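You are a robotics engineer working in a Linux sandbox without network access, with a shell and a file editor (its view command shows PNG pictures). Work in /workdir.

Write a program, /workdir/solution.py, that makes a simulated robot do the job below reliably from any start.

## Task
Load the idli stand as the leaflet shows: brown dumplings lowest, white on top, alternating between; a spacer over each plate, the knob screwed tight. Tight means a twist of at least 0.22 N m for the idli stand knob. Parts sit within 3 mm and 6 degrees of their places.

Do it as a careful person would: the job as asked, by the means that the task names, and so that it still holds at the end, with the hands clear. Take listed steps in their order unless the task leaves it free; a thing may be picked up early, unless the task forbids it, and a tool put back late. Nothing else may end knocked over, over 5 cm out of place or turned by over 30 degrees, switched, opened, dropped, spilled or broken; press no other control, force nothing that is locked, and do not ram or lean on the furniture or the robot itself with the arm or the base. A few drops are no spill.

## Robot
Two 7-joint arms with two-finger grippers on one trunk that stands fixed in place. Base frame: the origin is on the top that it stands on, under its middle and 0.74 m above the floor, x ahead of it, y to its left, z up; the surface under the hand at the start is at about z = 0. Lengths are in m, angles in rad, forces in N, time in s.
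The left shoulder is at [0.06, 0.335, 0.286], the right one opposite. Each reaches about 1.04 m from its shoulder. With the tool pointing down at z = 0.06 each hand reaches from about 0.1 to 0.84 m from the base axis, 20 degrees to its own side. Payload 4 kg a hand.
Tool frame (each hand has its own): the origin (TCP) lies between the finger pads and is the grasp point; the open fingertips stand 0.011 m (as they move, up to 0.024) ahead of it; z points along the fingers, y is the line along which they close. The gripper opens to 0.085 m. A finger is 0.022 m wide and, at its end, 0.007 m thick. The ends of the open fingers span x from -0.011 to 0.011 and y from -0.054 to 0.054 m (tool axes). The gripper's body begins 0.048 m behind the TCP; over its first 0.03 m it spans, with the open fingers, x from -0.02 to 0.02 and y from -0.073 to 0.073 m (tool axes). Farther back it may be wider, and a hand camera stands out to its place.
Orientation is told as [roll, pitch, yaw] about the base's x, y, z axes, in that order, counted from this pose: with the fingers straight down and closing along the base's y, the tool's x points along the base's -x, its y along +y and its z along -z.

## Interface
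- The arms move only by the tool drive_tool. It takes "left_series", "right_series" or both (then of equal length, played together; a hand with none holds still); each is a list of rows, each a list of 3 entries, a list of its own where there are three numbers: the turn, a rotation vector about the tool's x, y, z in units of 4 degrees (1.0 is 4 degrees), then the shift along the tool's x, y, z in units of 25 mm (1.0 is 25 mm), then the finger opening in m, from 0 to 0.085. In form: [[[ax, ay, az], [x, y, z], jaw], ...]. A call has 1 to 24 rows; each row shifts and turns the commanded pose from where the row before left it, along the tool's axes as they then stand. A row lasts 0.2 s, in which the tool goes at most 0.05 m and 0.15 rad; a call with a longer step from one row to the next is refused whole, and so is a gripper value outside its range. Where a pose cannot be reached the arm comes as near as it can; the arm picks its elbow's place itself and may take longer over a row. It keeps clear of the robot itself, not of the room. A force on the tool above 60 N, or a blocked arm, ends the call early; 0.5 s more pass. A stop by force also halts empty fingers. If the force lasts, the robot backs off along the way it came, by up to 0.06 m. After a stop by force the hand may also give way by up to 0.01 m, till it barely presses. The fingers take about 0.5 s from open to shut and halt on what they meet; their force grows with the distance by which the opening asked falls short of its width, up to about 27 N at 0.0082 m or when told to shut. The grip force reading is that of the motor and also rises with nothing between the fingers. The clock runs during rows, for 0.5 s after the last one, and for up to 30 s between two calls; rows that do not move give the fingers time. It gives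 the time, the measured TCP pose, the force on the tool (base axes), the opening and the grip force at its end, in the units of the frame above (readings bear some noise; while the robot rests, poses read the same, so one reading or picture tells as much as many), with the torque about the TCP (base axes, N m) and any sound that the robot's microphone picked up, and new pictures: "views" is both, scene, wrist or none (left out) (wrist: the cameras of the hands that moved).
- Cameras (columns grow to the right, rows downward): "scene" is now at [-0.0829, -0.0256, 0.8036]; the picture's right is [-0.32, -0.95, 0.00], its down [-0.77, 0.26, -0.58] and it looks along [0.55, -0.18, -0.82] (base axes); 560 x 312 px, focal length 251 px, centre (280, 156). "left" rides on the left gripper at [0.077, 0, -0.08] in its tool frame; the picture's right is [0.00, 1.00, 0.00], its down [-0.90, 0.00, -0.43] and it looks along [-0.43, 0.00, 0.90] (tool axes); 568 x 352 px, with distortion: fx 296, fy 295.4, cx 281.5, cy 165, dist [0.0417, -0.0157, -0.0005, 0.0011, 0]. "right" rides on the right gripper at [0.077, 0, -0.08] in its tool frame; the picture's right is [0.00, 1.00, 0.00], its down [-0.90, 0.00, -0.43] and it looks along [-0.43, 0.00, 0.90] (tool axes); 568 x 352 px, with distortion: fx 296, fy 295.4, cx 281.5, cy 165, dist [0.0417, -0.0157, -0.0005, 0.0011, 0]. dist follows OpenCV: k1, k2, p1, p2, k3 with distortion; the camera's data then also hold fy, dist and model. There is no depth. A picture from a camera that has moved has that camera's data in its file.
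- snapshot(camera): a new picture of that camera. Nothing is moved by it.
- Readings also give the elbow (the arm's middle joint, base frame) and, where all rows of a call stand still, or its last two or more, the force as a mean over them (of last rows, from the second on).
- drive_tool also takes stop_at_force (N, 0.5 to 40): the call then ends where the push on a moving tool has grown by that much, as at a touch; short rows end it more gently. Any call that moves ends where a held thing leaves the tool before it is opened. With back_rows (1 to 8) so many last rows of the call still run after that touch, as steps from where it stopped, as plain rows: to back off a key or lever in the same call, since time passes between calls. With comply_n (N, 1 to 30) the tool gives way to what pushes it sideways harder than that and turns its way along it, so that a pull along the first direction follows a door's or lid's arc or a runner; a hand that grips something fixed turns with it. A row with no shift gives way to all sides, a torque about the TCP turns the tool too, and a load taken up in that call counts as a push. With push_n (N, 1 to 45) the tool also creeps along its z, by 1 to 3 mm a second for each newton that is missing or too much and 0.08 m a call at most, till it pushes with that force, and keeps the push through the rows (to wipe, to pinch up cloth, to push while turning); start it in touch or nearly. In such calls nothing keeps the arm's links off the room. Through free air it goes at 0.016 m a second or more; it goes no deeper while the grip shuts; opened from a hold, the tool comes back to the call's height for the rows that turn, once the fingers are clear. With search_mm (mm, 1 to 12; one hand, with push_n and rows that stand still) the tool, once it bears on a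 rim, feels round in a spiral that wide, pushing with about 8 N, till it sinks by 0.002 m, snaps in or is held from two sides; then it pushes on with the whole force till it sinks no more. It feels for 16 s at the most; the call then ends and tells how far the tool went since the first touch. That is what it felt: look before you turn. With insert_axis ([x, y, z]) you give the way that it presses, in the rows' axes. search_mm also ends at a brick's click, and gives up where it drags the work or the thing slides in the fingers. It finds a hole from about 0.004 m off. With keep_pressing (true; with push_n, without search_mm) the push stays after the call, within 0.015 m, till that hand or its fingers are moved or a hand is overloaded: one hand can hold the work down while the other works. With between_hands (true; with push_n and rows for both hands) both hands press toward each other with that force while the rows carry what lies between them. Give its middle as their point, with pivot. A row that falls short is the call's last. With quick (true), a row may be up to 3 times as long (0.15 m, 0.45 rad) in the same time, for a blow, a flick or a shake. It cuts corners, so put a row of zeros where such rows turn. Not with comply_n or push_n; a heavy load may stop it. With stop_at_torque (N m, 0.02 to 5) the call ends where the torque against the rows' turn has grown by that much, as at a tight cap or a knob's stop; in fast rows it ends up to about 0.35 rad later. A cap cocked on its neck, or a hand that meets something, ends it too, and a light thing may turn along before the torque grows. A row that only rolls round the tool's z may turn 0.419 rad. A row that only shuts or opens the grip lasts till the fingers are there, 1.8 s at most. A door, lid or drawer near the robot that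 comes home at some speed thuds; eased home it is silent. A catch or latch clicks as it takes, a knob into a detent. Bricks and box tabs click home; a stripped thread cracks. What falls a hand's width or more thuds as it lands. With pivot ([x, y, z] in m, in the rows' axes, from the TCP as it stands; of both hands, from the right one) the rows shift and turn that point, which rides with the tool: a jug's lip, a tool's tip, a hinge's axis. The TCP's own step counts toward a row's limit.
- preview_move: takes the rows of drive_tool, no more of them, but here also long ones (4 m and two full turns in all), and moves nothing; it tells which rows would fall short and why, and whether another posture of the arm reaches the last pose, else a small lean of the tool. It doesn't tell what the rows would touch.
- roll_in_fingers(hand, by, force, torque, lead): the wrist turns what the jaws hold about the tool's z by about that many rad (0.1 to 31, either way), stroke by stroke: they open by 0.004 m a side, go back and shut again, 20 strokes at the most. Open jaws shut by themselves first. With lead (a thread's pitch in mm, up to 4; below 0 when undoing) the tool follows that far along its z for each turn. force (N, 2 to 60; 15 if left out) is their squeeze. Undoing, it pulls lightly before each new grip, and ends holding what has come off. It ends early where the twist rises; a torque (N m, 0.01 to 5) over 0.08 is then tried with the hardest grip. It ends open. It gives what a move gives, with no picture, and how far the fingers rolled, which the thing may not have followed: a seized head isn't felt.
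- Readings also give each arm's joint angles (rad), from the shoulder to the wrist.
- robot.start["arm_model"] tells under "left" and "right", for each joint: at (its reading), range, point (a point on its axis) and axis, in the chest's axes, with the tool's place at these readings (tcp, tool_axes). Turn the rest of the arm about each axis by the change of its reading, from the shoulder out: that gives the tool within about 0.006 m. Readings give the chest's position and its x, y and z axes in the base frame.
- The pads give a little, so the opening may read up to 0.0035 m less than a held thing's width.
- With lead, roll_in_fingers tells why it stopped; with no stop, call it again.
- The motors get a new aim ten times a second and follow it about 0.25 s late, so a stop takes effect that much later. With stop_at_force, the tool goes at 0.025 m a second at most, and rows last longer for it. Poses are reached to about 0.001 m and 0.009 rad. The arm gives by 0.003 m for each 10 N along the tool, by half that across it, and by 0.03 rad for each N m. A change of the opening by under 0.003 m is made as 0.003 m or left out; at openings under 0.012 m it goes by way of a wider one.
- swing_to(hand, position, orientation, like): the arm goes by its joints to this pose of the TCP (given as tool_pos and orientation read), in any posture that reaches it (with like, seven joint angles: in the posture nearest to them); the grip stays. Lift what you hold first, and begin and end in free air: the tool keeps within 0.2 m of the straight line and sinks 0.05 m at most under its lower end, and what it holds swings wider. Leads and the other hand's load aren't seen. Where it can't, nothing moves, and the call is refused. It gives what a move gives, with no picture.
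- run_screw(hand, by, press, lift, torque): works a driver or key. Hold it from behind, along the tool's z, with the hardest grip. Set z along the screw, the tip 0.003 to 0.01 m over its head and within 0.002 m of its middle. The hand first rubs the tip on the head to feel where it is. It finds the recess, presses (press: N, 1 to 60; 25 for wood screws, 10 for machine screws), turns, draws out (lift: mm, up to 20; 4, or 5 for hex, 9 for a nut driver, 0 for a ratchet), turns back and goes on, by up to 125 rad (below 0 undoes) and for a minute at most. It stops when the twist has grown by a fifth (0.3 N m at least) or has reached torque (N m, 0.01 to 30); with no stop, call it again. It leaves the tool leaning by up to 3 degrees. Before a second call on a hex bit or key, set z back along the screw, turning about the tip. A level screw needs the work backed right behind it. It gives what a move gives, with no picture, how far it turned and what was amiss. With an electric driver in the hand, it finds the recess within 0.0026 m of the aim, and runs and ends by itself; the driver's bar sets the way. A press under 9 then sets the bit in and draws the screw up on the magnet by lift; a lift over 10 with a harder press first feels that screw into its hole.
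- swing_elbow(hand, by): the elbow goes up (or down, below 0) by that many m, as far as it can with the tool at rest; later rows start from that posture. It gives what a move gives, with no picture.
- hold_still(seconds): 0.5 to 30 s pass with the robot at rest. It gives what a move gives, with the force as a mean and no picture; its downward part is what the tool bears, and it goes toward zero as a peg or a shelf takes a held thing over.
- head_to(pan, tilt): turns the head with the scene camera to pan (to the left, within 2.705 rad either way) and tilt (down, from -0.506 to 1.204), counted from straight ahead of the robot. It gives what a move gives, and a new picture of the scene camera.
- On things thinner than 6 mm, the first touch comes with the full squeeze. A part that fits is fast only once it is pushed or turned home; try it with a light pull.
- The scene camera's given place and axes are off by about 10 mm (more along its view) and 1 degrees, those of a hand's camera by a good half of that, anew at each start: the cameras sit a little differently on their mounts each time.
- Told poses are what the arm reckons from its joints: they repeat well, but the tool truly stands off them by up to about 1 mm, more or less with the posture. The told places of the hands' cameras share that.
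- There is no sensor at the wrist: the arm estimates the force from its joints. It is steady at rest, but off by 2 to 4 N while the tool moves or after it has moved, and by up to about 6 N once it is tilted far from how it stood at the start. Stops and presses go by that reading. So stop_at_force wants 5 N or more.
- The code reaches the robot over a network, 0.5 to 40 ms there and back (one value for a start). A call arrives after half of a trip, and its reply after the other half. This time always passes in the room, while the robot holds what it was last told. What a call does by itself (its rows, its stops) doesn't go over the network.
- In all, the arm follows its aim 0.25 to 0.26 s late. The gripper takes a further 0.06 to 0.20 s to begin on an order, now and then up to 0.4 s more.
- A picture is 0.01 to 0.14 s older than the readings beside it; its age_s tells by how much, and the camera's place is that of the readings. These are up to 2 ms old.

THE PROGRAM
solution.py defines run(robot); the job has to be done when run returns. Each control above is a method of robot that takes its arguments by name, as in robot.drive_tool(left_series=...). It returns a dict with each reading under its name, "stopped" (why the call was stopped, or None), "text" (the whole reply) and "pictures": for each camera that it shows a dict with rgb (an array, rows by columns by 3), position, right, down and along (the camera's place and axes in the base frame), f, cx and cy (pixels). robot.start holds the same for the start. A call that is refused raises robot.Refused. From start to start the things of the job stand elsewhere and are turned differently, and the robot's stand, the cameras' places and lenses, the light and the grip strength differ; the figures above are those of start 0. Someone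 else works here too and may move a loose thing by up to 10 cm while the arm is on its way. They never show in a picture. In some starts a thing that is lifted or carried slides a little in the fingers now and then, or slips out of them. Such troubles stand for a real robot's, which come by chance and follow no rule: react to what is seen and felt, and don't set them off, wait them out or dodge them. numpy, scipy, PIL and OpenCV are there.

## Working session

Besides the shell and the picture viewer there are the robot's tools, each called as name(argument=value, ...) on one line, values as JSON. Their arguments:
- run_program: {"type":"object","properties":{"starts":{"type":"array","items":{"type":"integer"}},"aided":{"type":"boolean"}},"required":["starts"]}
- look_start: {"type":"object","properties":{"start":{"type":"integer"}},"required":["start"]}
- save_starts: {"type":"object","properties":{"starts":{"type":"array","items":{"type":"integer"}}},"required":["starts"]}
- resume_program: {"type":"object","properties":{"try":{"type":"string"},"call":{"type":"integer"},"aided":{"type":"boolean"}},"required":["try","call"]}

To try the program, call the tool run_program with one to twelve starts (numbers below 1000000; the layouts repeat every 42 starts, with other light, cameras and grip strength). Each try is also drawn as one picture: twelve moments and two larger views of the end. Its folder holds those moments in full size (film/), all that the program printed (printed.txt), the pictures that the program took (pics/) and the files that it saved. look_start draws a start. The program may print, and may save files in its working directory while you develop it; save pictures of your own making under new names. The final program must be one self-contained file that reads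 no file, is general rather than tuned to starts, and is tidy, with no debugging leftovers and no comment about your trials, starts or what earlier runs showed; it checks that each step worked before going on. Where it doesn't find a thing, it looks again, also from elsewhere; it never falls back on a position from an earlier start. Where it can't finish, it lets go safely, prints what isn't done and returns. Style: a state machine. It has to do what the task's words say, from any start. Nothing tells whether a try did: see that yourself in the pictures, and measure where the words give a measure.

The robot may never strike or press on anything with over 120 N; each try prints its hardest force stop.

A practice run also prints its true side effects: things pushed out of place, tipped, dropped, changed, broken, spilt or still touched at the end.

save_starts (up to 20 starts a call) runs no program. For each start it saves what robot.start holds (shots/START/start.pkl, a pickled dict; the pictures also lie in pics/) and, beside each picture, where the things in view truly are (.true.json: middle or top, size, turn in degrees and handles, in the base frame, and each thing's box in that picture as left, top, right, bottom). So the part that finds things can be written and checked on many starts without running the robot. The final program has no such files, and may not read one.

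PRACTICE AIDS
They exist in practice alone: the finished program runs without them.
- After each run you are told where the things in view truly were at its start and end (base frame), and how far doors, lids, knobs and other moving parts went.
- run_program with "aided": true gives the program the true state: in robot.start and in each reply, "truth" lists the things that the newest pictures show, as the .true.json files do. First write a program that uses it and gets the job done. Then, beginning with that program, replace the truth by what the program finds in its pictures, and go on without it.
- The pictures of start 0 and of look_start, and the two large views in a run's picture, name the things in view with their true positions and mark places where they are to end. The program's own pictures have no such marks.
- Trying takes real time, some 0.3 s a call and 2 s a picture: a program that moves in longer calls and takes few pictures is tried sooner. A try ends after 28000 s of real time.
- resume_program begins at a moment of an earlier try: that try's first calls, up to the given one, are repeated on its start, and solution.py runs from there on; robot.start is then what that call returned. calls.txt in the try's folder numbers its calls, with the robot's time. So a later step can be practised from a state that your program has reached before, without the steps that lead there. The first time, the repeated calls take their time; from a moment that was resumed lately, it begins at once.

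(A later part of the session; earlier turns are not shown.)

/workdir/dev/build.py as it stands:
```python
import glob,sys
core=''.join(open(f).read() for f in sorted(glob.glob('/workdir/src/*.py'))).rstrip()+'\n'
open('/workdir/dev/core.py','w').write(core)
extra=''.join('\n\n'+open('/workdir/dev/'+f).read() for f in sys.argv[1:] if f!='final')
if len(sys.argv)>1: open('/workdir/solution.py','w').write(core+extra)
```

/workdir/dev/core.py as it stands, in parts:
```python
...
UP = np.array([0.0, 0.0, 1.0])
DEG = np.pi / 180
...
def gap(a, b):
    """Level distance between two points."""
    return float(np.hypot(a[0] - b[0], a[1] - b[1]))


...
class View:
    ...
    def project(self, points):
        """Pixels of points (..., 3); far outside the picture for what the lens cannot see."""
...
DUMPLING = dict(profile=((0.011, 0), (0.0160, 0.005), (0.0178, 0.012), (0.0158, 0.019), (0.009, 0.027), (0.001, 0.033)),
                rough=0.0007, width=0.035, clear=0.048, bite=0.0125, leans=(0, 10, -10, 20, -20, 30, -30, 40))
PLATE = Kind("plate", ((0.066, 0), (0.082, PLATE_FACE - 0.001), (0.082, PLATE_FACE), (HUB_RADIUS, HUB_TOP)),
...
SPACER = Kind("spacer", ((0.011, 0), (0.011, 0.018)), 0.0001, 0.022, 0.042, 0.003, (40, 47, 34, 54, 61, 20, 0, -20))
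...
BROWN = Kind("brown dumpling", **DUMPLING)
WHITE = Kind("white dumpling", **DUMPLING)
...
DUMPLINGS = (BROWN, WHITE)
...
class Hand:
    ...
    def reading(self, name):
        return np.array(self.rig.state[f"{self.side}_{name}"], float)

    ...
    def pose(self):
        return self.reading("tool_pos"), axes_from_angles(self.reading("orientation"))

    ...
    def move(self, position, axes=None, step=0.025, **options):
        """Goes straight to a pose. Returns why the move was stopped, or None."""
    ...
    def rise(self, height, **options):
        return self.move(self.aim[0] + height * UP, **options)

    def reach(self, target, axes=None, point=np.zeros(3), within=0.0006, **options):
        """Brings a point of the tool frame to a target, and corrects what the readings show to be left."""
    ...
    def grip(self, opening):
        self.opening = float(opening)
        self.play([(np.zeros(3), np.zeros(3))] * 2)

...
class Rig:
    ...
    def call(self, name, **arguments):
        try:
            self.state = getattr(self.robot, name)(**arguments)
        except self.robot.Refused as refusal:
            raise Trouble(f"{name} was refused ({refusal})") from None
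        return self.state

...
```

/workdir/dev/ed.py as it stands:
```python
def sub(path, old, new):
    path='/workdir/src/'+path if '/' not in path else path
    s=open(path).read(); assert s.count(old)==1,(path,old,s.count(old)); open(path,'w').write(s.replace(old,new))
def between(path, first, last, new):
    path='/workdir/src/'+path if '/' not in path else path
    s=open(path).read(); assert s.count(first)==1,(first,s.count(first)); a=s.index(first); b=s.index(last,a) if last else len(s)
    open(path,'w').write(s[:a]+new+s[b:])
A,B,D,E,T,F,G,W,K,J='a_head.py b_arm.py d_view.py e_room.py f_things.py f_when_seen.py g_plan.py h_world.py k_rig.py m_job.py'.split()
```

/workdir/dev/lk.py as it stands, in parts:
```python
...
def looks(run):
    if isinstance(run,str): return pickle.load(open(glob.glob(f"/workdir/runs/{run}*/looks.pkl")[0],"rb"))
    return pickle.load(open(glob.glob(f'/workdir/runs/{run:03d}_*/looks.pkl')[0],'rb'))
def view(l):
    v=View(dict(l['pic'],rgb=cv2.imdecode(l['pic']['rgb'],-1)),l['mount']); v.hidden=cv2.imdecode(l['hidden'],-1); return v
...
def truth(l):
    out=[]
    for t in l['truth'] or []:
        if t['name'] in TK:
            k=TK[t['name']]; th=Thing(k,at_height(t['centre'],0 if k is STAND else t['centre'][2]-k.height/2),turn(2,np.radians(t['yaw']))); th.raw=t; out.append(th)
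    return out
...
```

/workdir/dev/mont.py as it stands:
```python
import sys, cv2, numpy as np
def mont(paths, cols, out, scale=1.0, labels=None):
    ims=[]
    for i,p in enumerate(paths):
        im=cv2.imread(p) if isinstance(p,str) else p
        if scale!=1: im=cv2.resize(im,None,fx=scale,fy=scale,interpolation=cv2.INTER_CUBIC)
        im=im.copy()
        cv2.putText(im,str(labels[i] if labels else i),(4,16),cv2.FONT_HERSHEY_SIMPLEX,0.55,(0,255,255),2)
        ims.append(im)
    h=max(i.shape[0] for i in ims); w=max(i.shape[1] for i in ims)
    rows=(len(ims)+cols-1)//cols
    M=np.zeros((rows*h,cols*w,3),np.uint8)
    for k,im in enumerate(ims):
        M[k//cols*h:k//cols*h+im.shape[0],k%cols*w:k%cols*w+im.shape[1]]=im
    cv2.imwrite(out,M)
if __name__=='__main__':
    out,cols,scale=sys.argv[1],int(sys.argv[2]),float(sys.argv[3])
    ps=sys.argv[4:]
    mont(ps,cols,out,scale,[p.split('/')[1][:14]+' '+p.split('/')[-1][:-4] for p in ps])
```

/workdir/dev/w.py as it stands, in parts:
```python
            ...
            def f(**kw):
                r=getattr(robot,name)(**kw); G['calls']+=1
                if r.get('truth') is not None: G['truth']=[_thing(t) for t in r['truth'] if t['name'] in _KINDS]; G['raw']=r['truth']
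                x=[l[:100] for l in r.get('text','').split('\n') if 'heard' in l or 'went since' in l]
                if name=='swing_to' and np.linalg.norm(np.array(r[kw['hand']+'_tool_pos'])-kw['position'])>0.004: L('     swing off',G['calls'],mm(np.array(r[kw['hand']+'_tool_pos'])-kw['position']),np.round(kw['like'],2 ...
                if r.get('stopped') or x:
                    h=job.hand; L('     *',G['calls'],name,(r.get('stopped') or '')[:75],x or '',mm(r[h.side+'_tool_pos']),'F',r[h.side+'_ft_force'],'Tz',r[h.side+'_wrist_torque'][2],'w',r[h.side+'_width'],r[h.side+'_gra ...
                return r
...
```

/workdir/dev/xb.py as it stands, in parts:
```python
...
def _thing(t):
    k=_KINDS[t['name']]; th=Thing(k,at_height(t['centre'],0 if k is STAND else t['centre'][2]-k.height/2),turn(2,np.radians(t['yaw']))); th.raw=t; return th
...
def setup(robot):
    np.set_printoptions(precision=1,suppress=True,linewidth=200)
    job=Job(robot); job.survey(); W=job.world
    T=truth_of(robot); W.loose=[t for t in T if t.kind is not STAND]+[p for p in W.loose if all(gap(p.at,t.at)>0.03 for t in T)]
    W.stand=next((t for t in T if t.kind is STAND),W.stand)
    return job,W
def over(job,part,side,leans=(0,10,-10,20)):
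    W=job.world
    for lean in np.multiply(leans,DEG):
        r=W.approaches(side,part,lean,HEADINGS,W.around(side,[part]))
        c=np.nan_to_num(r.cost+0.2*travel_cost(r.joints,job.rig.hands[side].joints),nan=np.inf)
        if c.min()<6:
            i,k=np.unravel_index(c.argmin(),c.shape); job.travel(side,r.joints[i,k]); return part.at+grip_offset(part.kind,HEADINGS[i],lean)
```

run_program(starts=[1,5], aided=true)

```text
start 1: the program ran to its end; ended at 636 s after 388 calls; force stops 0; side effects: none; picture: runs/038_start1/film.png
truly, at the start (base frame, m): idli stand foot middle [0.226, 0.198, 0.081], turned 11.0 degrees; idli plate middle [0.218, 0.379, 0.013], turned -80.0 degrees; brass spacer middle [0.409, 0.117, 0.009], turned -147.0 degrees; ragi dumpling middle [0.269, 0.041, 0.021], turned -94.0 degrees; ragi dumpling middle [0.332, -0.031, 0.021], turned -57.0 degrees; ragi dumpling middle [0.395, -0.104, 0.021], turned -20.0 degrees; ragi dumpling middle [0.255, -0.162, 0.021], turned 17.0 degrees; idli plate middle [0.42, 0.38, 0.013], turned -70.0 degrees; brass spacer middle [0.13, -0.044, 0.009], turned 18.0 degrees; ragi dumpling middle [0.405, 0.032, 0.021], turned 54.0 degrees; rice dumpling middle [0.264, -0.027, 0.021], turned 91.0 degrees; ragi dumpling middle [0.327, -0.099, 0.021], turned 128.0 degrees; rice dumpling middle [0.391, -0.172, 0.021], turned 165.0 degrees; idli plate middle [0.24, 0.61, 0.013], turned -124.0 degrees; brass spacer middle [0.383, 0.233, 0.009], turned -159.0 degrees; rice dumpling middle [0.337, 0.037, 0.021], turned -158.0 degrees
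truly, at the end (base frame, m): idli stand foot middle [0.226, 0.198, 0.081], turned 11.0 degrees; idli plate middle [0.218, 0.379, 0.013], turned -80.0 degrees; brass spacer middle [0.501, -0.213, 0.009], turned -131.0 degrees; ragi dumpling middle [0.509, -0.139, 0.017], turned -138.0 degrees; ragi dumpling middle [0.332, -0.03, 0.021], turned -55.0 degrees; ragi dumpling middle [0.393, -0.106, 0.021], turned -23.0 degrees; ragi dumpling middle [0.259, -0.17, 0.021], turned 7.0 degrees; idli plate middle [0.42, 0.38, 0.013], turned -70.0 degrees; brass spacer middle [0.418, 0.19, 0.009], turned 103.0 degrees; ragi dumpling middle [0.409, 0.031, 0.021], turned 54.0 degrees; rice dumpling middle [0.264, -0.027, 0.021], turned 93.0 degrees; ragi dumpling middle [0.329, -0.099, 0.021], turned 127.0 degrees; rice dumpling middle [0.391, -0.173, 0.021], turned 165.0 degrees; idli plate middle [0.24, 0.61, 0.013], turned -124.0 degrees; brass spacer middle [0.42, -0.29, 0.009], turned -19.0 degrees; rice dumpling middle [0.566, -0.173, 0.017], turned 43.0 degrees

start 5: the program ran to its end; ended at 634 s after 369 calls; force stops 0; side effects: none; picture: runs/038_start5/film.png
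truly, at the start (base frame, m): idli stand foot middle [0.345, -0.219, 0.081], turned -104.0 degrees; idli plate middle [0.155, -0.108, 0.013], turned -86.0 degrees; brass spacer middle [0.169, -0.236, 0.009], turned -152.0 degrees; ragi dumpling middle [0.234, -0.381, 0.021], turned -92.0 degrees; ragi dumpling middle [0.3, -0.451, 0.021], turned -55.0 degrees; ragi dumpling middle [0.366, -0.521, 0.021], turned -18.0 degrees; idli plate middle [0.396, -0.022, 0.013], turned -91.0 degrees; brass spacer middle [0.47, -0.243, 0.009], turned 127.0 degrees; ragi dumpling middle [0.37, -0.385, 0.021], turned 56.0 degrees; rice dumpling middle [0.232, -0.449, 0.021], turned 93.0 degrees; ragi dumpling middle [0.298, -0.519, 0.021], turned 130.0 degrees; rice dumpling middle [0.364, -0.589, 0.021], turned 167.0 degrees; idli plate middle [0.407, 0.198, 0.013], turned -174.0 degrees; brass spacer middle [0.238, -0.309, 0.009], turned -56.0 degrees; rice dumpling middle [0.302, -0.383, 0.021], turned -156.0 degrees; rice dumpling middle [0.368, -0.453, 0.021], turned -119.0 degrees
truly, at the end (base frame, m): idli stand foot middle [0.345, -0.219, 0.081], turned -104.0 degrees; idli plate middle [0.155, -0.108, 0.013], turned -86.0 degrees; brass spacer middle [0.169, -0.236, 0.009], turned -152.0 degrees; ragi dumpling middle [0.235, -0.381, 0.021], turned -92.0 degrees; ragi dumpling middle [0.271, 0.067, 0.017], turned -124.0 degrees; idli plate middle [0.396, -0.022, 0.013], turned -91.0 degrees; brass spacer middle [0.199, 0.135, 0.01], turned 68.0 degrees; ragi dumpling middle [0.369, -0.385, 0.021], turned 56.0 degrees; rice dumpling middle [0.23, -0.448, 0.021], turned 90.0 degrees; idli plate middle [0.407, 0.198, 0.013], turned -174.0 degrees; brass spacer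 middle [0.272, 0.072, 0.039], turned -95.0 degrees; rice dumpling middle [0.3, -0.381, 0.021], turned -156.0 degrees; rice dumpling middle [0.291, -0.453, 0.021], turned -117.0 degrees; idli stand knob middle [0.145, -0.351, 0.015], turned -169.0 degrees
```

```bash
cd /workdir; cut -c1-220 runs/038_start1/log.txt runs/038_start5/log.txt
```

```text
0 brown dumpling h 0.03 level 34.5/0.9 33.5/1.2 34.5/0.5 33.5/0.0!7 34.1/0.4 34.1/0.8 rolled [-0.  1.] [([0.51, -0.139, 0.017], 0, -138.0, [0.037, 0.037, 0.033])]
1 brown dumpling h 0.08 turned 34.8/0.9 34.1/0.5 34.5/0.8 34.8/1.5 34.1/0.1!4 33.5/0.0 rolled [-0.  1.] [([0.51, -0.139, 0.017], 0, -138.0, [0.037, 0.037, 0.033])]
2 brown dumpling h 0.05 turned 34.1/0.1 34.5/0.1 34.5/0.0 34.5/0.0 33.5/0.1 33.5/0.1 rolled [-0.  1.] [([0.51, -0.139, 0.017], 0, -138.0, [0.037, 0.037, 0.033])]
3 trouble swing_to was refused (it found no way there; nothing moved)
4 brown dumpling h 0.03 turned 34.5/0.1 35.2/0.1 34.5/0.1 33.5/0.0 33.1/0.1!4 33.1/0.0 rolled [-0.  1.] [([0.51, -0.139, 0.017], 0, -138.0, [0.037, 0.037, 0.033])]
5 white dumpling h 0.08 turned 34.5/0.0 34.5/0.5 34.1/0.1 34.1/1.3 34.1/0.1!4 34.1/0.0 rolled [-119.  -32.] [([0.391, -0.172, 0.021], 0, 165.0, [0.037, 0.037, 0.033])]
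6 trouble the right hand did not get there (stopped in row 1 (right hand): the held thing left the tool; the commanded pose is now the measured one)
7 white dumpling h 0.15 turned 34.5/0.0!7 33.5/0.1 33.5/0.0 34.1/0.1 33.5/0.1 33.5/0.0 rolled [-119.  -33.] [([0.391, -0.173, 0.021], 0, 165.0, [0.037, 0.037, 0.033])]
8 white dumpling h 0.03 turned 34.5/1.0 34.8/1.0 34.8/0.5 33.5/0.0 33.5/1.2 33.5/0.9 rolled [ 56. -33.] [([0.566, -0.173, 0.017], 0, 43.0, [0.037, 0.037, 0.033])]
9 white dumpling h 0.08 level 35.6/0.1!7 34.8/0.6 34.5/0.8 34.8/1.1 33.1/0.1!4 33.1/0.1 rolled [56. 87.] [([0.566, -0.173, 0.017], 0, 43.0, [0.037, 0.037, 0.033])]
10 spacer h 0.05 turned 20.8/22.3 rolled [-9. 17.] [([0.501, -0.213, 0.009], 180, -131.0, [0.022, 0.021, 0.018])]
11 spacer h 0.15 turned 22.0/22.1 rolled [-32.  30.] [([0.418, 0.19, 0.009], 0, 103.0, [0.022, 0.021, 0.018])]
12 spacer h 0.03 level 21.2/21.6 rolled [-0. -0.] [([0.42, -0.29, 0.009], 0, -19.0, [0.022, 0.021, 0.018])]
0 trouble the right hand did not get there (stopped in row 1 (right hand): the held thing left the tool; the commanded pose is now the measured one)
1 brown dumpling h 0.08 turned 34.4/0.0 33.9/0.1 34.4/1.1 34.7/1.0 33.9/1.0 33.9/0.4 rolled [ 7. -0.] [([0.547, 0.04, 0.019], 73, -43.0, [0.037, 0.037, 0.033])]
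2 trouble the right hand did not get there (stopped in row 1 (right hand): the held thing left the tool; the commanded pose is now the measured one)
3 brown dumpling h 0.15 level 33.6/0.1 34.4/0.9 34.7/1.0 33.9/1.1 33.6/1.3 33.6/1.2 rolled [ 1. -1.] [([0.271, 0.069, 0.017], 0, -125.0, [0.037, 0.037, 0.033])]
4 brown dumpling h 0.03 turned 34.4/0.5 33.6/0.1!8 33.9/0.0!7 34.4/0.1!7 33.9/0.0!4 33.9/0.0 rolled [ 1. -1.] [([0.271, 0.069, 0.017], 0, -125.0, [0.037, 0.037, 0.033])]
5 white dumpling h 0.08 turned 33.9/0.1!9 33.6/0.1 34.4/0.1 33.9/0.7 33.6/0.0!4 33.6/0.0 rolled [0. 0.] []
6 brown dumpling h 0.05 level 34.4/1.1 33.6/0.2!6 33.9/0.1!9 33.9/1.0 33.6/0.2!4 33.6/0.0 rolled [ 1. -1.] [([0.271, 0.069, 0.017], 0, -125.0, [0.037, 0.037, 0.033])]
7 white dumpling h 0.15 turned 33.9/1.1 33.9/0.1 33.9/0.7 34.4/0.0 33.6/0.7 33.3/0.1 rolled [0. 0.] []
8 white dumpling h 0.03 turned 34.4/0.1 34.4/0.6 34.4/0.1 33.6/0.1 32.0/0.0 32.0/0.1 rolled [0. 0.] []
9 white dumpling h 0.08 level 34.4/0.1 34.4/0.0 34.4/0.0 34.4/0.0 33.3/0.0 33.3/0.2 rolled [0. 0.] []
11 spacer h 0.15 turned 21.1/26.7 rolled [-71.  65.] [([0.199, 0.135, 0.01], 90, 68.0, [0.022, 0.021, 0.018])]
12 spacer h 0.03 level 22.1/26.7 rolled [2. 2.] [([0.272, 0.072, 0.039], 21, -95.0, [0.022, 0.021, 0.018])]
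```

```bash
cd /workdir/dev; cat > x9.py <<'E'
import re,pickle,time
def run(robot):
    log=open('log.txt','w',buffering=1); job,W=setup(robot); side='right'; films=[]
    def st(h,os):
        h.opening=os[-1]; t=job.rig.state['t']
        s=job.rig.call('drive_tool',right_series=[[[0,0,0],[0,0,0],o] for o in os])['stopped']; return f"{h.width*1e3:.1f}/{h.reading('grasp_force'):.1f}"+('!' if s else '')+f" dt{job.rig.state['t']-t:.2f}"
    D=[p for p in W.loose if p.kind is WHITE]
    for p,asks in zip(D,([34]*5,[34]*5,[33]*4,[31]*3,[28]*2)):
        g=over(job,p,side,(0,10)); h=job.hand; h.opening=0.048; h.reach(g+0.03*UP); h.reach(g,step=0.008)
        for a in asks:
            st(h,[0.042,0.042]); st(h,[0.0375,0.0375]); first=st(h,[a/1000]); t=job.rig.state['t']; F=[]
            for i in range(14):
                r=robot.snapshot(camera=side); q=r['pictures'][side]; F.append((q.get('age_s'),q['rgb'][200:352,190:375].copy())); time.sleep(0.09)
            r=job.rig.call('hold_still',seconds=0.5)
            print(a,first,f"then {h.width*1e3:.1f}/{h.reading('grasp_force'):.1f} dt{r['t']-t:.2f}",r['stopped'],file=log); films.append((a,F)); pickle.dump(films,open('films.pkl','wb'))
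        st(h,[0.048,0.048]); h.aim=h.pose; h.rise(0.09)
E
cd ..; python3 dev/build.py xb.py x9.py
```

```text
(no output)
```

run_program(starts=[1], aided=true)

```text
start 1: the program ran to its end; ended at 193 s after 383 calls; force stops 0; side effects: none; picture: runs/039_start1/film.png
truly, at the start (base frame, m): idli stand foot middle [0.226, 0.198, 0.081], turned 11.0 degrees; idli plate middle [0.218, 0.379, 0.013], turned -80.0 degrees; brass spacer middle [0.409, 0.117, 0.009], turned -147.0 degrees; ragi dumpling middle [0.269, 0.041, 0.021], turned -94.0 degrees; ragi dumpling middle [0.332, -0.031, 0.021], turned -57.0 degrees; ragi dumpling middle [0.395, -0.104, 0.021], turned -20.0 degrees; ragi dumpling middle [0.255, -0.162, 0.021], turned 17.0 degrees; idli plate middle [0.42, 0.38, 0.013], turned -70.0 degrees; brass spacer middle [0.13, -0.044, 0.009], turned 18.0 degrees; ragi dumpling middle [0.405, 0.032, 0.021], turned 54.0 degrees; rice dumpling middle [0.264, -0.027, 0.021], turned 91.0 degrees; ragi dumpling middle [0.327, -0.099, 0.021], turned 128.0 degrees; rice dumpling middle [0.391, -0.172, 0.021], turned 165.0 degrees; idli plate middle [0.24, 0.61, 0.013], turned -124.0 degrees; brass spacer middle [0.383, 0.233, 0.009], turned -159.0 degrees; rice dumpling middle [0.337, 0.037, 0.021], turned -158.0 degrees
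truly, at the end (base frame, m): idli stand foot middle [0.226, 0.198, 0.081], turned 11.0 degrees; idli plate middle [0.218, 0.379, 0.013], turned -80.0 degrees; brass spacer middle [0.409, 0.117, 0.009], turned -147.0 degrees; ragi dumpling middle [0.269, 0.041, 0.021], turned -94.0 degrees; ragi dumpling middle [0.332, -0.031, 0.021], turned -57.0 degrees; ragi dumpling middle [0.395, -0.104, 0.021], turned -20.0 degrees; ragi dumpling middle [0.255, -0.162, 0.021], turned 17.0 degrees; idli plate middle [0.42, 0.38, 0.013], turned -70.0 degrees; brass spacer middle [0.13, -0.044, 0.009], turned 18.0 degrees; ragi dumpling middle [0.405, 0.032, 0.021], turned 54.0 degrees; rice dumpling middle [0.288, -0.045, 0.021], turned 92.0 degrees; ragi dumpling middle [0.327, -0.099, 0.021], turned 128.0 degrees; rice dumpling middle [0.391, -0.171, 0.021], turned 165.0 degrees; idli plate middle [0.24, 0.61, 0.013], turned -124.0 degrees; brass spacer middle [0.383, 0.233, 0.009], turned -159.0 degrees; rice dumpling middle [0.338, 0.037, 0.021], turned -158.0 degrees
```

```bash
cd /workdir; cat runs/039_start1/log.txt; python3 - <<'E'
import pickle,numpy as np,cv2
F=pickle.load(open('runs/039_start1/films.pkl','rb'))
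ims=[f[1] for f in F[0][1][:7]]; cv2.imwrite('dev/m1.png',np.hstack(ims)[...,::-1])
print([round(f[0],2) for f in F[0][1]])
E
```

```text
34 34.1/0.2 dt1.30 then 34.1/0.1 dt2.90 None
34 34.1/0.0 dt1.30 then 34.1/0.1 dt2.90 None
34 34.1/0.1 dt1.30 then 34.1/0.0 dt2.90 None
34 34.1/0.0 dt1.30 then 34.1/0.1 dt2.90 None
34 34.1/0.0 dt1.30 then 34.1/0.1 dt2.90 None
34 34.5/0.8 dt1.20 then 34.5/1.2 dt2.90 None
34 34.8/1.1 dt0.70 then 34.8/1.0 dt2.90 None
34 34.5/0.9 dt1.20 then 34.5/0.8 dt2.90 None
34 34.8/0.9 dt1.20 then 34.8/0.6 dt2.90 None
34 34.5/0.9 dt1.30 then 34.5/1.7 dt2.80 None
33 34.1/1.2 dt0.90 then 33.5/0.9 dt2.90 None
33 42.8/0.0 dt1.60 then 34.1/0.6 dt2.80 None
33 33.5/1.8 dt0.90 then 33.5/1.3 dt2.90 None
33 32.8/5.7 dt0.90 then 33.5/1.9 dt2.90 None
31 32.4/2.1 dt1.00 then 32.4/1.8 dt2.90 None
31 32.4/3.0 dt0.90 then 32.4/2.6 dt2.90 None
31 32.4/2.4 dt1.00 then 32.4/1.8 dt2.90 None
28 29.6/4.1 dt1.50 then 29.6/3.9 dt2.90 None
28 29.6/3.6 dt1.50 then 29.6/3.4 dt2.80 None
[0.05, 0.05, 0.05, 0.05, 0.05, 0.04, 0.04, 0.04, 0.04, 0.05, 0.05, 0.04, 0.05, 0.06]
```

View /workdir/dev/m1.png

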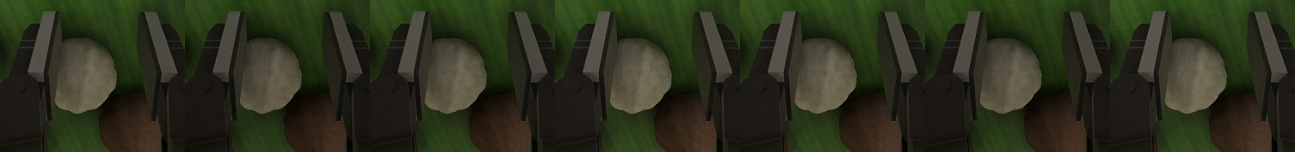

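```bash
cd /workdir; python3 - <<'E'
import pickle,numpy as np,cv2
F=pickle.load(open('runs/039_start1/films.pkl','rb'))
def gapof(im):
    g=im[20:45].astype(float); g=(g[...,1]-g[...,2]); g=g.mean(0)   # green excess
    lum=im[25:45].astype(float).mean((0,2)); 
    d=np.gradient(g); 
    l=20+np.argmax(d[20:90]); r=100+np.argmin(d[100:175])
    w=lambda i,s:(np.arange(i-2,i+3)*np.maximum(s*d[i-2:i+3],0)).sum()/np.maximum(s*d[i-2:i+3],0).sum()
    return w(r,-1)-w(l,1)
ref=np.mean([gapof(f[1]) for f in F[0][1]])
for a,fs in F: print(a,' '.join('%5.1f'%(34.1*gapof(f[1])/ref) for f in fs))
ims=[f[1] for f in F[11][1][:7]]+[f[1] for f in F[13][1][:7]]; cv2.imwrite('dev/m1.png',np.vstack([np.hstack(ims[:7]),np.hstack(ims[7:])])[...,::-1])
E
```

```text
34  34.1  34.1  34.1  34.1  34.1  34.1  34.1  34.1  34.1  34.2  34.1  34.1  34.1  34.1
34  34.1  34.1  34.1  34.1  34.1  34.1  34.1  34.1  34.1  34.1  34.1  34.1  34.1  34.1
34  34.1  34.1  34.0  34.1  34.1  34.1  34.1  34.0  34.0  34.0  34.0  34.1  34.1  34.1
34  34.0  34.0  34.1  34.1  34.1  34.0  34.1  34.1  34.1  34.1  34.1  34.1  34.0  34.0
34  34.1  34.0  34.0  34.1  34.0  34.0  34.0  34.1  34.0  34.0  34.0  34.0  34.0  34.0
34  26.1  23.5  25.1  24.7  25.2  26.0  26.9  26.2  24.3  26.5  25.2  27.8  26.8  25.7
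34  26.1  25.7  26.4  27.3  25.6  25.7  26.9  26.0  26.4  26.0  26.4  26.1  26.5  25.5
34  27.3  26.1  27.4  26.9  26.7  26.5  26.5  24.8  26.1  24.8  24.4  25.1  26.1  25.2
34  26.5  29.0  26.9  25.2  27.4  25.6  27.0  27.3  25.2  26.1  27.9  27.4  27.8  26.6
34  26.1  26.1  24.7  26.9  25.6  26.4  26.8  27.3  27.3  26.4  26.4  26.5  25.6  25.2
33  25.0  24.3  23.3  22.5  24.2  24.7  24.3  24.3  24.7  24.7  22.5  24.4  24.5  24.2
33  43.0  31.7  24.7  22.0  25.2  25.6  25.6  24.7  24.8  25.5  25.9  25.5  25.1  25.3
33  24.2  25.1  25.2  25.4  25.5  25.2  24.8  25.1  24.8  25.1  25.0  25.1  22.8  24.3
33  24.2  23.7  24.7  25.1  25.0  24.6  25.5  24.7  24.7  24.8  24.3  24.3  24.3  25.5
31  27.1  29.7  34.2  18.0  26.8  26.5  29.7  34.1  34.2  25.6  26.9  26.4  26.2  25.2
31  26.3  31.6  22.9  26.1  31.5  31.5  26.2  26.8  31.4  25.6  25.2  25.8  26.8  31.4
31  31.6  31.5  25.2  26.9  31.3  31.6  31.6  22.9  31.4  26.4  31.5  31.4  31.6  25.1
28  18.9  17.1  19.7  21.1  20.7  17.6  21.6  18.8  20.2  20.3  18.9  21.5  20.3  21.5
28  18.8  21.5  22.4  34.8  21.5  21.1  34.4  17.1  17.9  17.6  28.2  15.3  21.1  36.6
```

View /workdir/dev/m1.png

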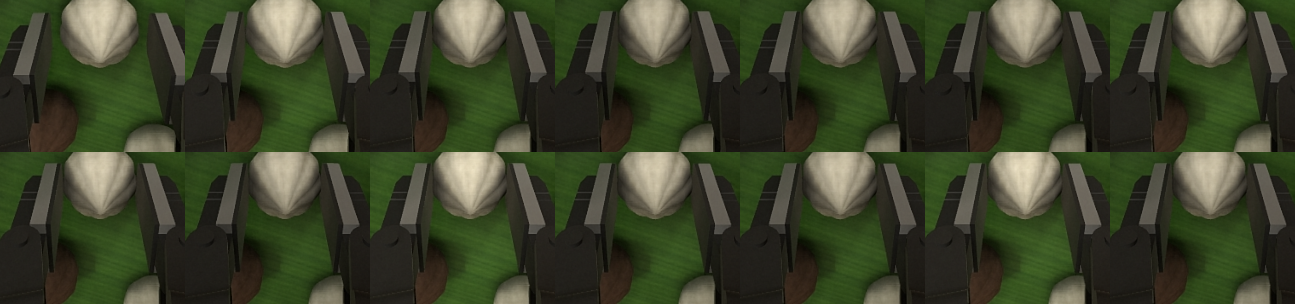

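```bash
cd /workdir/dev; python3 - <<'E'
from ed import *
sub(T,"bite=0.0125, leans=(0, 10, -10, 20, -20, 30, -30, 40))","bite=0.0075, leans=(0, 10, -10, 20, -20, 30, -30, 40, 50))")
E
cat > x10.py <<'E'
import re,pickle,time
def run(robot):
    log=open('log.txt','w',buffering=1); job,W=setup(robot); side='right'
    def st(h,os,dz=()):
        R=h.pose[1]; t=job.rig.state['t']; rows=[[[0,0,0],((dict(dz).get(i,0)*UP)@R/0.025).tolist(),o] for i,o in enumerate(os)]; h.opening=os[-1]
        s=job.rig.call('drive_tool',right_series=rows)['stopped']
        return f"{h.width*1e3:.1f}/{h.reading('grasp_force'):.1f}"+('!'+''.join(re.findall(r'row (\d+)',s)) if s else '')+(f"@{job.rig.state['t']-t:.1f}" if len(os)==1 else '')
    def where(p):
        T=[_thing(t) for t in robot.snapshot(camera=side)['truth'] if t['name'] in _KINDS]
        T=[t for t in T if t.kind is p.kind and gap(t.at,p.at)<0.03]
        return T[0].at-p.at if T else np.zeros(3)
    for n,p in enumerate([p for p in W.loose if p.kind in DUMPLINGS]):
      try:
        leans=((0,10),(-20,20),(40,30,20))[n%3]
        g=over(job,p,side,leans); h=job.hand
        if g is None: continue
        h.opening=0.048; h.reach(g+0.03*UP); d=where(p); g=g+d*(np.linalg.norm(d)<0.012); h.reach(g,step=0.008); out=[]
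        for v in 'ABCABC':
            a=st(h,[0.034],((0,-0.0004),) if v=='C' else ())
            if v!='B': time.sleep(1.5)
            b=st(h,[0.034]*10,((0,0.005),)); out.append(f'{v} {a} {b} |')
            h.aim=h.pose; h.move(g); st(h,[0.042]); st(h,[0.038]); h.aim=h.pose; h.reach(g,within=0.001)
        print(n,round(np.arccos(-h.pose[1][2,2])/DEG),*out,file=log)
        st(h,[0.048,0.048]); h.aim=h.pose; h.rise(0.09)
      except Trouble as e: print(n,'trouble',e,file=log); h.aim=h.pose; h.grip(0.048); h.rise(0.08)
E
cd ..; python3 dev/build.py xb.py x10.py
```

```text
(no output)
```

run_program(starts=[1,5], aided=true)

```text
start 1: the program ran to its end; ended at 710 s after 528 calls; force stops 0; side effects: none; picture: runs/040_start1/film.png
truly, at the start (base frame, m): idli stand foot middle [0.226, 0.198, 0.081], turned 11.0 degrees; idli plate middle [0.218, 0.379, 0.013], turned -80.0 degrees; brass spacer middle [0.409, 0.117, 0.009], turned -147.0 degrees; ragi dumpling middle [0.269, 0.041, 0.021], turned -94.0 degrees; ragi dumpling middle [0.332, -0.031, 0.021], turned -57.0 degrees; ragi dumpling middle [0.395, -0.104, 0.021], turned -20.0 degrees; ragi dumpling middle [0.255, -0.162, 0.021], turned 17.0 degrees; idli plate middle [0.42, 0.38, 0.013], turned -70.0 degrees; brass spacer middle [0.13, -0.044, 0.009], turned 18.0 degrees; ragi dumpling middle [0.405, 0.032, 0.021], turned 54.0 degrees; rice dumpling middle [0.264, -0.027, 0.021], turned 91.0 degrees; ragi dumpling middle [0.327, -0.099, 0.021], turned 128.0 degrees; rice dumpling middle [0.391, -0.172, 0.021], turned 165.0 degrees; idli plate middle [0.24, 0.61, 0.013], turned -124.0 degrees; brass spacer middle [0.383, 0.233, 0.009], turned -159.0 degrees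; rice dumpling middle [0.337, 0.037, 0.021], turned -158.0 degrees
truly, at the end (base frame, m): idli stand foot middle [0.226, 0.198, 0.081], turned 11.0 degrees; idli plate middle [0.218, 0.379, 0.013], turned -80.0 degrees; brass spacer middle [0.409, 0.117, 0.009], turned -147.0 degrees; ragi dumpling middle [0.269, 0.042, 0.021], turned -97.0 degrees; ragi dumpling middle [0.333, -0.031, 0.021], turned -55.0 degrees; ragi dumpling middle [0.255, -0.162, 0.021], turned 16.0 degrees; idli plate middle [0.42, 0.38, 0.013], turned -70.0 degrees; brass spacer middle [0.13, -0.044, 0.009], turned 18.0 degrees; ragi dumpling middle [0.406, 0.033, 0.021], turned 55.0 degrees; rice dumpling middle [0.262, -0.027, 0.021], turned 92.0 degrees; ragi dumpling middle [0.326, -0.098, 0.021], turned 135.0 degrees; rice dumpling middle [0.391, -0.171, 0.021], turned 166.0 degrees; idli plate middle [0.24, 0.61, 0.013], turned -124.0 degrees; brass spacer middle [0.383, 0.233, 0.009], turned -159.0 degrees; rice dumpling middle [0.337, 0.037, 0.021], turned -163.0 degrees; rice dumpling middle [0.401, -0.037, 0.021], turned -121.0 degrees

start 5: the program ran to its end; ended at 680 s after 485 calls; force stops 0; side effects: none; picture: runs/040_start5/film.png
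truly, at the start (base frame, m): idli stand foot middle [0.345, -0.219, 0.081], turned -104.0 degrees; idli plate middle [0.155, -0.108, 0.013], turned -86.0 degrees; brass spacer middle [0.169, -0.236, 0.009], turned -152.0 degrees; ragi dumpling middle [0.234, -0.381, 0.021], turned -92.0 degrees; ragi dumpling middle [0.3, -0.451, 0.021], turned -55.0 degrees; ragi dumpling middle [0.366, -0.521, 0.021], turned -18.0 degrees; idli plate middle [0.396, -0.022, 0.013], turned -91.0 degrees; brass spacer middle [0.47, -0.243, 0.009], turned 127.0 degrees; ragi dumpling middle [0.37, -0.385, 0.021], turned 56.0 degrees; rice dumpling middle [0.232, -0.449, 0.021], turned 93.0 degrees; ragi dumpling middle [0.298, -0.519, 0.021], turned 130.0 degrees; rice dumpling middle [0.364, -0.589, 0.021], turned 167.0 degrees; idli plate middle [0.407, 0.198, 0.013], turned -174.0 degrees; brass spacer middle [0.238, -0.309, 0.009], turned -56.0 degrees; rice dumpling middle [0.302, -0.383, 0.021], turned -156.0 degrees; rice dumpling middle [0.368, -0.453, 0.021], turned -119.0 degrees
truly, at the end (base frame, m): idli stand foot middle [0.345, -0.219, 0.081], turned -104.0 degrees; idli plate middle [0.155, -0.108, 0.013], turned -86.0 degrees; brass spacer middle [0.169, -0.236, 0.009], turned -152.0 degrees; ragi dumpling middle [0.234, -0.381, 0.021], turned -92.0 degrees; ragi dumpling middle [0.299, -0.45, 0.021], turned -55.0 degrees; ragi dumpling middle [0.366, -0.522, 0.021], turned -23.0 degrees; ragi dumpling middle [0.229, -0.586, 0.021], turned 15.0 degrees; idli plate middle [0.396, -0.022, 0.013], turned -91.0 degrees; brass spacer middle [0.47, -0.243, 0.009], turned 127.0 degrees; ragi dumpling middle [0.37, -0.384, 0.021], turned 55.0 degrees; rice dumpling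 middle [0.234, -0.45, 0.021], turned 98.0 degrees; ragi dumpling middle [0.262, -0.557, 0.021], turned 135.0 degrees; idli plate middle [0.407, 0.198, 0.013], turned -174.0 degrees; brass spacer middle [0.238, -0.309, 0.009], turned -56.0 degrees; rice dumpling middle [0.302, -0.381, 0.021], turned -163.0 degrees; rice dumpling middle [0.37, -0.453, 0.021], turned -115.0 degrees
```

```bash
cd /workdir; cut -c1-220 runs/040_start1/log.txt runs/040_start5/log.txt
```

```text
0 0 A 34.8/1.0@0.9 34.8/0.3 | B 33.1/12.1@0.9 35.2/0.0!3 | C 33.5/10.6@0.9 34.8/0.8!1 | A 34.5/1.2@1.3 34.5/0.2 | B 34.8/1.8@0.9 34.5/0.5 | C 33.1/14.3@0.9 34.5/0.8!1 |
1 20 A 34.5/0.8@0.9 34.8/0.4 | B 30.4/12.5@0.9 35.6/0.1!2 | C 34.1/0.5@1.3 34.1/0.5 | A 34.5/0.8@1.2 34.5/0.8 | B 31.2/13.9@0.9 34.1/0.4!2 | C 34.8/0.3@1.0 34.8/1.2 |
2 40 A 34.5/1.2@0.9 34.1/0.5 | B 34.5/0.2@1.2 34.5/0.9 | C 34.5/0.3!1@1.6 34.5/1.0 | A 32.4/16.2@0.7 34.5/0.1!1 | B 34.5/0.0!1@1.6 34.5/1.0 | C 31.2/11.2@0.9 34.8/1.3!1 |
3 10 A 34.5/1.5@0.9 34.5/0.8 | B 40.0/0.0@1.6 34.8/1.6!1 | C 34.8/0.1!1@1.6 34.8/0.9 | A 34.5/1.0@1.3 34.5/1.0 | B 34.8/0.5@1.0 34.5/0.3 | C 33.5/1.6@1.2 33.1/1.6 |
4 20 A 34.8/1.3@1.0 34.8/0.6 | B 34.5/1.2@1.0 34.1/0.9 | C 34.8/1.2@1.0 34.8/0.2 | A 35.2/2.0!1@1.5 34.5/0.7 | B 34.8/0.5@0.9 34.8/1.2 | C 33.5/1.4@1.2 33.5/1.3 |
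5 40 A 34.8/1.3@1.5 34.5/1.1 | B 34.1/5.1@1.0 34.5/0.0!3 | C 29.6/10.6@1.1 34.5/0.3!1 | A 29.3/9.8@1.1 34.5/0.2!4 | B 34.5/1.3@1.2 34.1/0.4 | C 34.5/0.7@0.8 34.5/0.0 |
6 0 A 34.5/0.9@1.7 34.5/1.0 | B 35.2/2.7@2.0 34.5/1.0 | C 34.8/0.6@0.9 34.8/0.1 | A 34.5/1.3@1.2 34.5/0.8 | B 34.5/6.6@0.9 34.5/0.1!3 | C 34.5/0.5@1.2 34.5/0.9 |
7 20 A 34.8/1.4@0.9 34.8/0.9 | B 34.5/0.0!1@1.6 34.8/0.6 | C 34.5/0.9@1.3 34.5/0.8 | A 34.8/1.1@0.9 34.8/1.2 | B 34.1/0.5@1.2 34.1/0.5 | C 34.5/0.9@1.2 34.5/0.1 |
8 40 A 34.5/0.7@1.5 34.5/0.7 | B 41.2/2.3!1@1.6 34.8/0.4 | C 34.5/0.6@1.2 34.1/0.5 | A 34.8/0.3@0.9 34.5/0.5 | B 32.4/15.8@0.9 34.5/0.0!2 | C 34.1/0.7@1.2 34.1/1.2 |
9 0 A 34.8/1.5@1.0 34.8/0.7 | B 34.5/1.1@1.3 34.5/1.3 | C 34.8/1.4@0.9 32.4/15.8!1 | A 32.8/17.6@0.9 34.5/1.5!1 | B 34.8/1.2@0.9 34.5/1.2 | C 34.5/0.1!1@1.7 34.8/0.6 |
10 20 A 34.5/1.2@1.1 34.5/1.0 | B 34.8/1.1@0.9 34.5/0.5 | C 34.1/2.7@0.7 33.5/0.6 | A 34.5/1.0!1@1.7 34.5/0.7 | B 34.8/1.2@0.9 34.8/0.3 | C 31.6/11.9@1.0 34.5/1.0!1 |
11 40 A 34.8/1.2@1.0 34.8/1.3 | B 34.5/1.2@1.3 34.5/1.1 | C 34.8/1.3@1.0 34.8/0.9 | A 34.1/0.7@1.3 34.1/1.3 | B 34.5/1.0@1.3 34.5/0.8 | C 34.8/0.5@0.9 34.8/1.2 |
1 20 A 34.7/1.2@1.1 34.7/1.1 | B 33.9/0.4@0.9 33.9/1.5 | C 34.4/0.7@1.2 34.4/1.2 | A 44.0/0.0@1.5 33.9/0.8 | B 34.4/0.6@0.9 34.4/0.5 | C 34.7/0.9@0.9 34.7/0.6 |
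2 40 A 34.4/1.2@0.9 34.4/0.7 | B 34.4/1.1@1.0 34.4/1.0 | C 34.7/1.2@0.9 34.7/0.1 | A 33.9/0.8@1.2 33.9/0.7 | B 34.4/1.0@1.2 34.4/1.1 | C 34.4/1.6!1@1.5 33.9/0.4 |
3 0 A 34.4/1.1@1.0 34.4/0.9 | B 34.7/1.1@0.9 34.7/0.8 | C 34.4/1.0@1.2 33.9/0.8 | A 34.7/0.7@0.9 34.4/0.9 | B 33.9/0.3!1@1.6 34.4/1.3 | C 34.7/1.3@1.0 34.4/0.8 |
4 20 A 33.9/0.3!1@1.5 33.9/0.9 | B 34.4/1.1@0.7 34.4/1.0 | C 34.7/0.8@1.0 34.7/0.5 | A 34.4/0.8@1.2 34.4/0.9 | B 34.4/1.0@0.9 34.4/1.5 | C 35.2/0.0!1@1.5 34.7/0.0!3 |
5 40 A 34.4/1.5@0.9 34.4/0.9 | B 34.7/0.9@0.9 34.4/0.3 | C 34.4/1.2@0.7 34.4/0.6 | A 34.4/1.0@1.3 34.4/0.7 | B 34.4/0.8@1.5 34.4/1.0 | C 34.4/1.1@1.0 34.4/0.6 |
6 0 A 34.4/0.1@1.2 34.4/0.1 | B 34.4/0.1@1.0 34.4/0.1 | C 34.4/0.1@0.9 34.4/0.0 | A 34.4/0.1@0.9 34.4/0.1 | B 34.4/0.0@0.9 34.4/0.0 | C 34.4/0.0@0.9 34.4/0.0 |
7 20 A 34.7/1.0@0.9 33.9/0.8 | B 34.4/0.4@0.9 34.4/0.2 | C 33.9/6.2@0.9 33.9/1.0 | A 33.9/0.0@1.2 33.9/0.3 | B 34.7/0.6@1.0 34.7/1.0 | C 33.9/0.0!1@1.6 33.9/0.5 |
8 40 A 34.7/1.1@0.9 34.4/1.1 | B 33.9/7.4@0.9 34.4/0.1!3 | C 33.9/0.9@1.2 33.9/0.4 | A 34.4/0.4@1.2 34.4/0.9 | B 34.7/0.1!1@1.5 34.7/0.7 | C 34.4/0.7@1.2 33.9/1.3 |
9 0 A 34.7/0.8@0.9 34.4/0.7 | B 33.3/5.6@0.9 34.4/0.7!2 | C 34.7/0.4@0.9 34.7/0.5 | A 33.9/1.0@1.3 33.9/0.7 | B 34.4/0.8@1.2 34.4/0.7 | C 34.4/0.6@0.9 34.4/0.9 |
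10 20 A 34.4/1.1@1.8 33.9/0.9 | B 34.4/1.2@0.9 34.4/0.5 | C 33.3/5.6@0.9 34.4/0.7 | A 35.2/2.9!1@1.5 34.4/0.6 | B 34.4/1.3@1.0 34.4/0.3 | C 30.7/14.1@0.9 34.4/1.0!1 |
11 40 A 34.4/0.0!1@1.7 34.7/0.8 | B 34.4/0.9@1.2 34.4/0.2 | C 34.4/0.5@0.9 34.4/1.5 | A 34.7/1.0@1.0 34.7/0.4 | B 34.4/1.0@1.2 34.4/0.7 | C 34.4/0.1@1.0 34.4/1.1 |
```

```bash
cd /workdir/dev; python3 - <<'E'
from lk import *
ims=[]
for run,tags in (('038_start5',('1','3','11')),('038_start1',('8',))):
  ls=looks(run)
  for tag in tags:
    row=[]
    for l in [l for l in ls if l['state'].split()[0]==tag][1:]:
        v=view(l); T=[t for t in truth(l) if t.kind in (BROWN,WHITE,SPACER)]
        t=min(T,key=lambda t:np.linalg.norm(v.project(np.array(t.raw['centre']))-(281,230)))
        c=v.project(np.array(t.raw['centre'])).round().astype(int)
        row.append(cv2.resize(cv2.getRectSubPix(v.rgb,(100,100),tuple(map(float,c))),None,fx=2.1,fy=2.1,interpolation=cv2.INTER_CUBIC))
    while len(row)<3: row.append(np.zeros_like(row[0]))
    ims.append(np.hstack(row))
cv2.imwrite('m1.png',np.vstack([np.hstack(ims[:2]),np.hstack(ims[2:])])[...,::-1])
E
```

```text
(no output)
```

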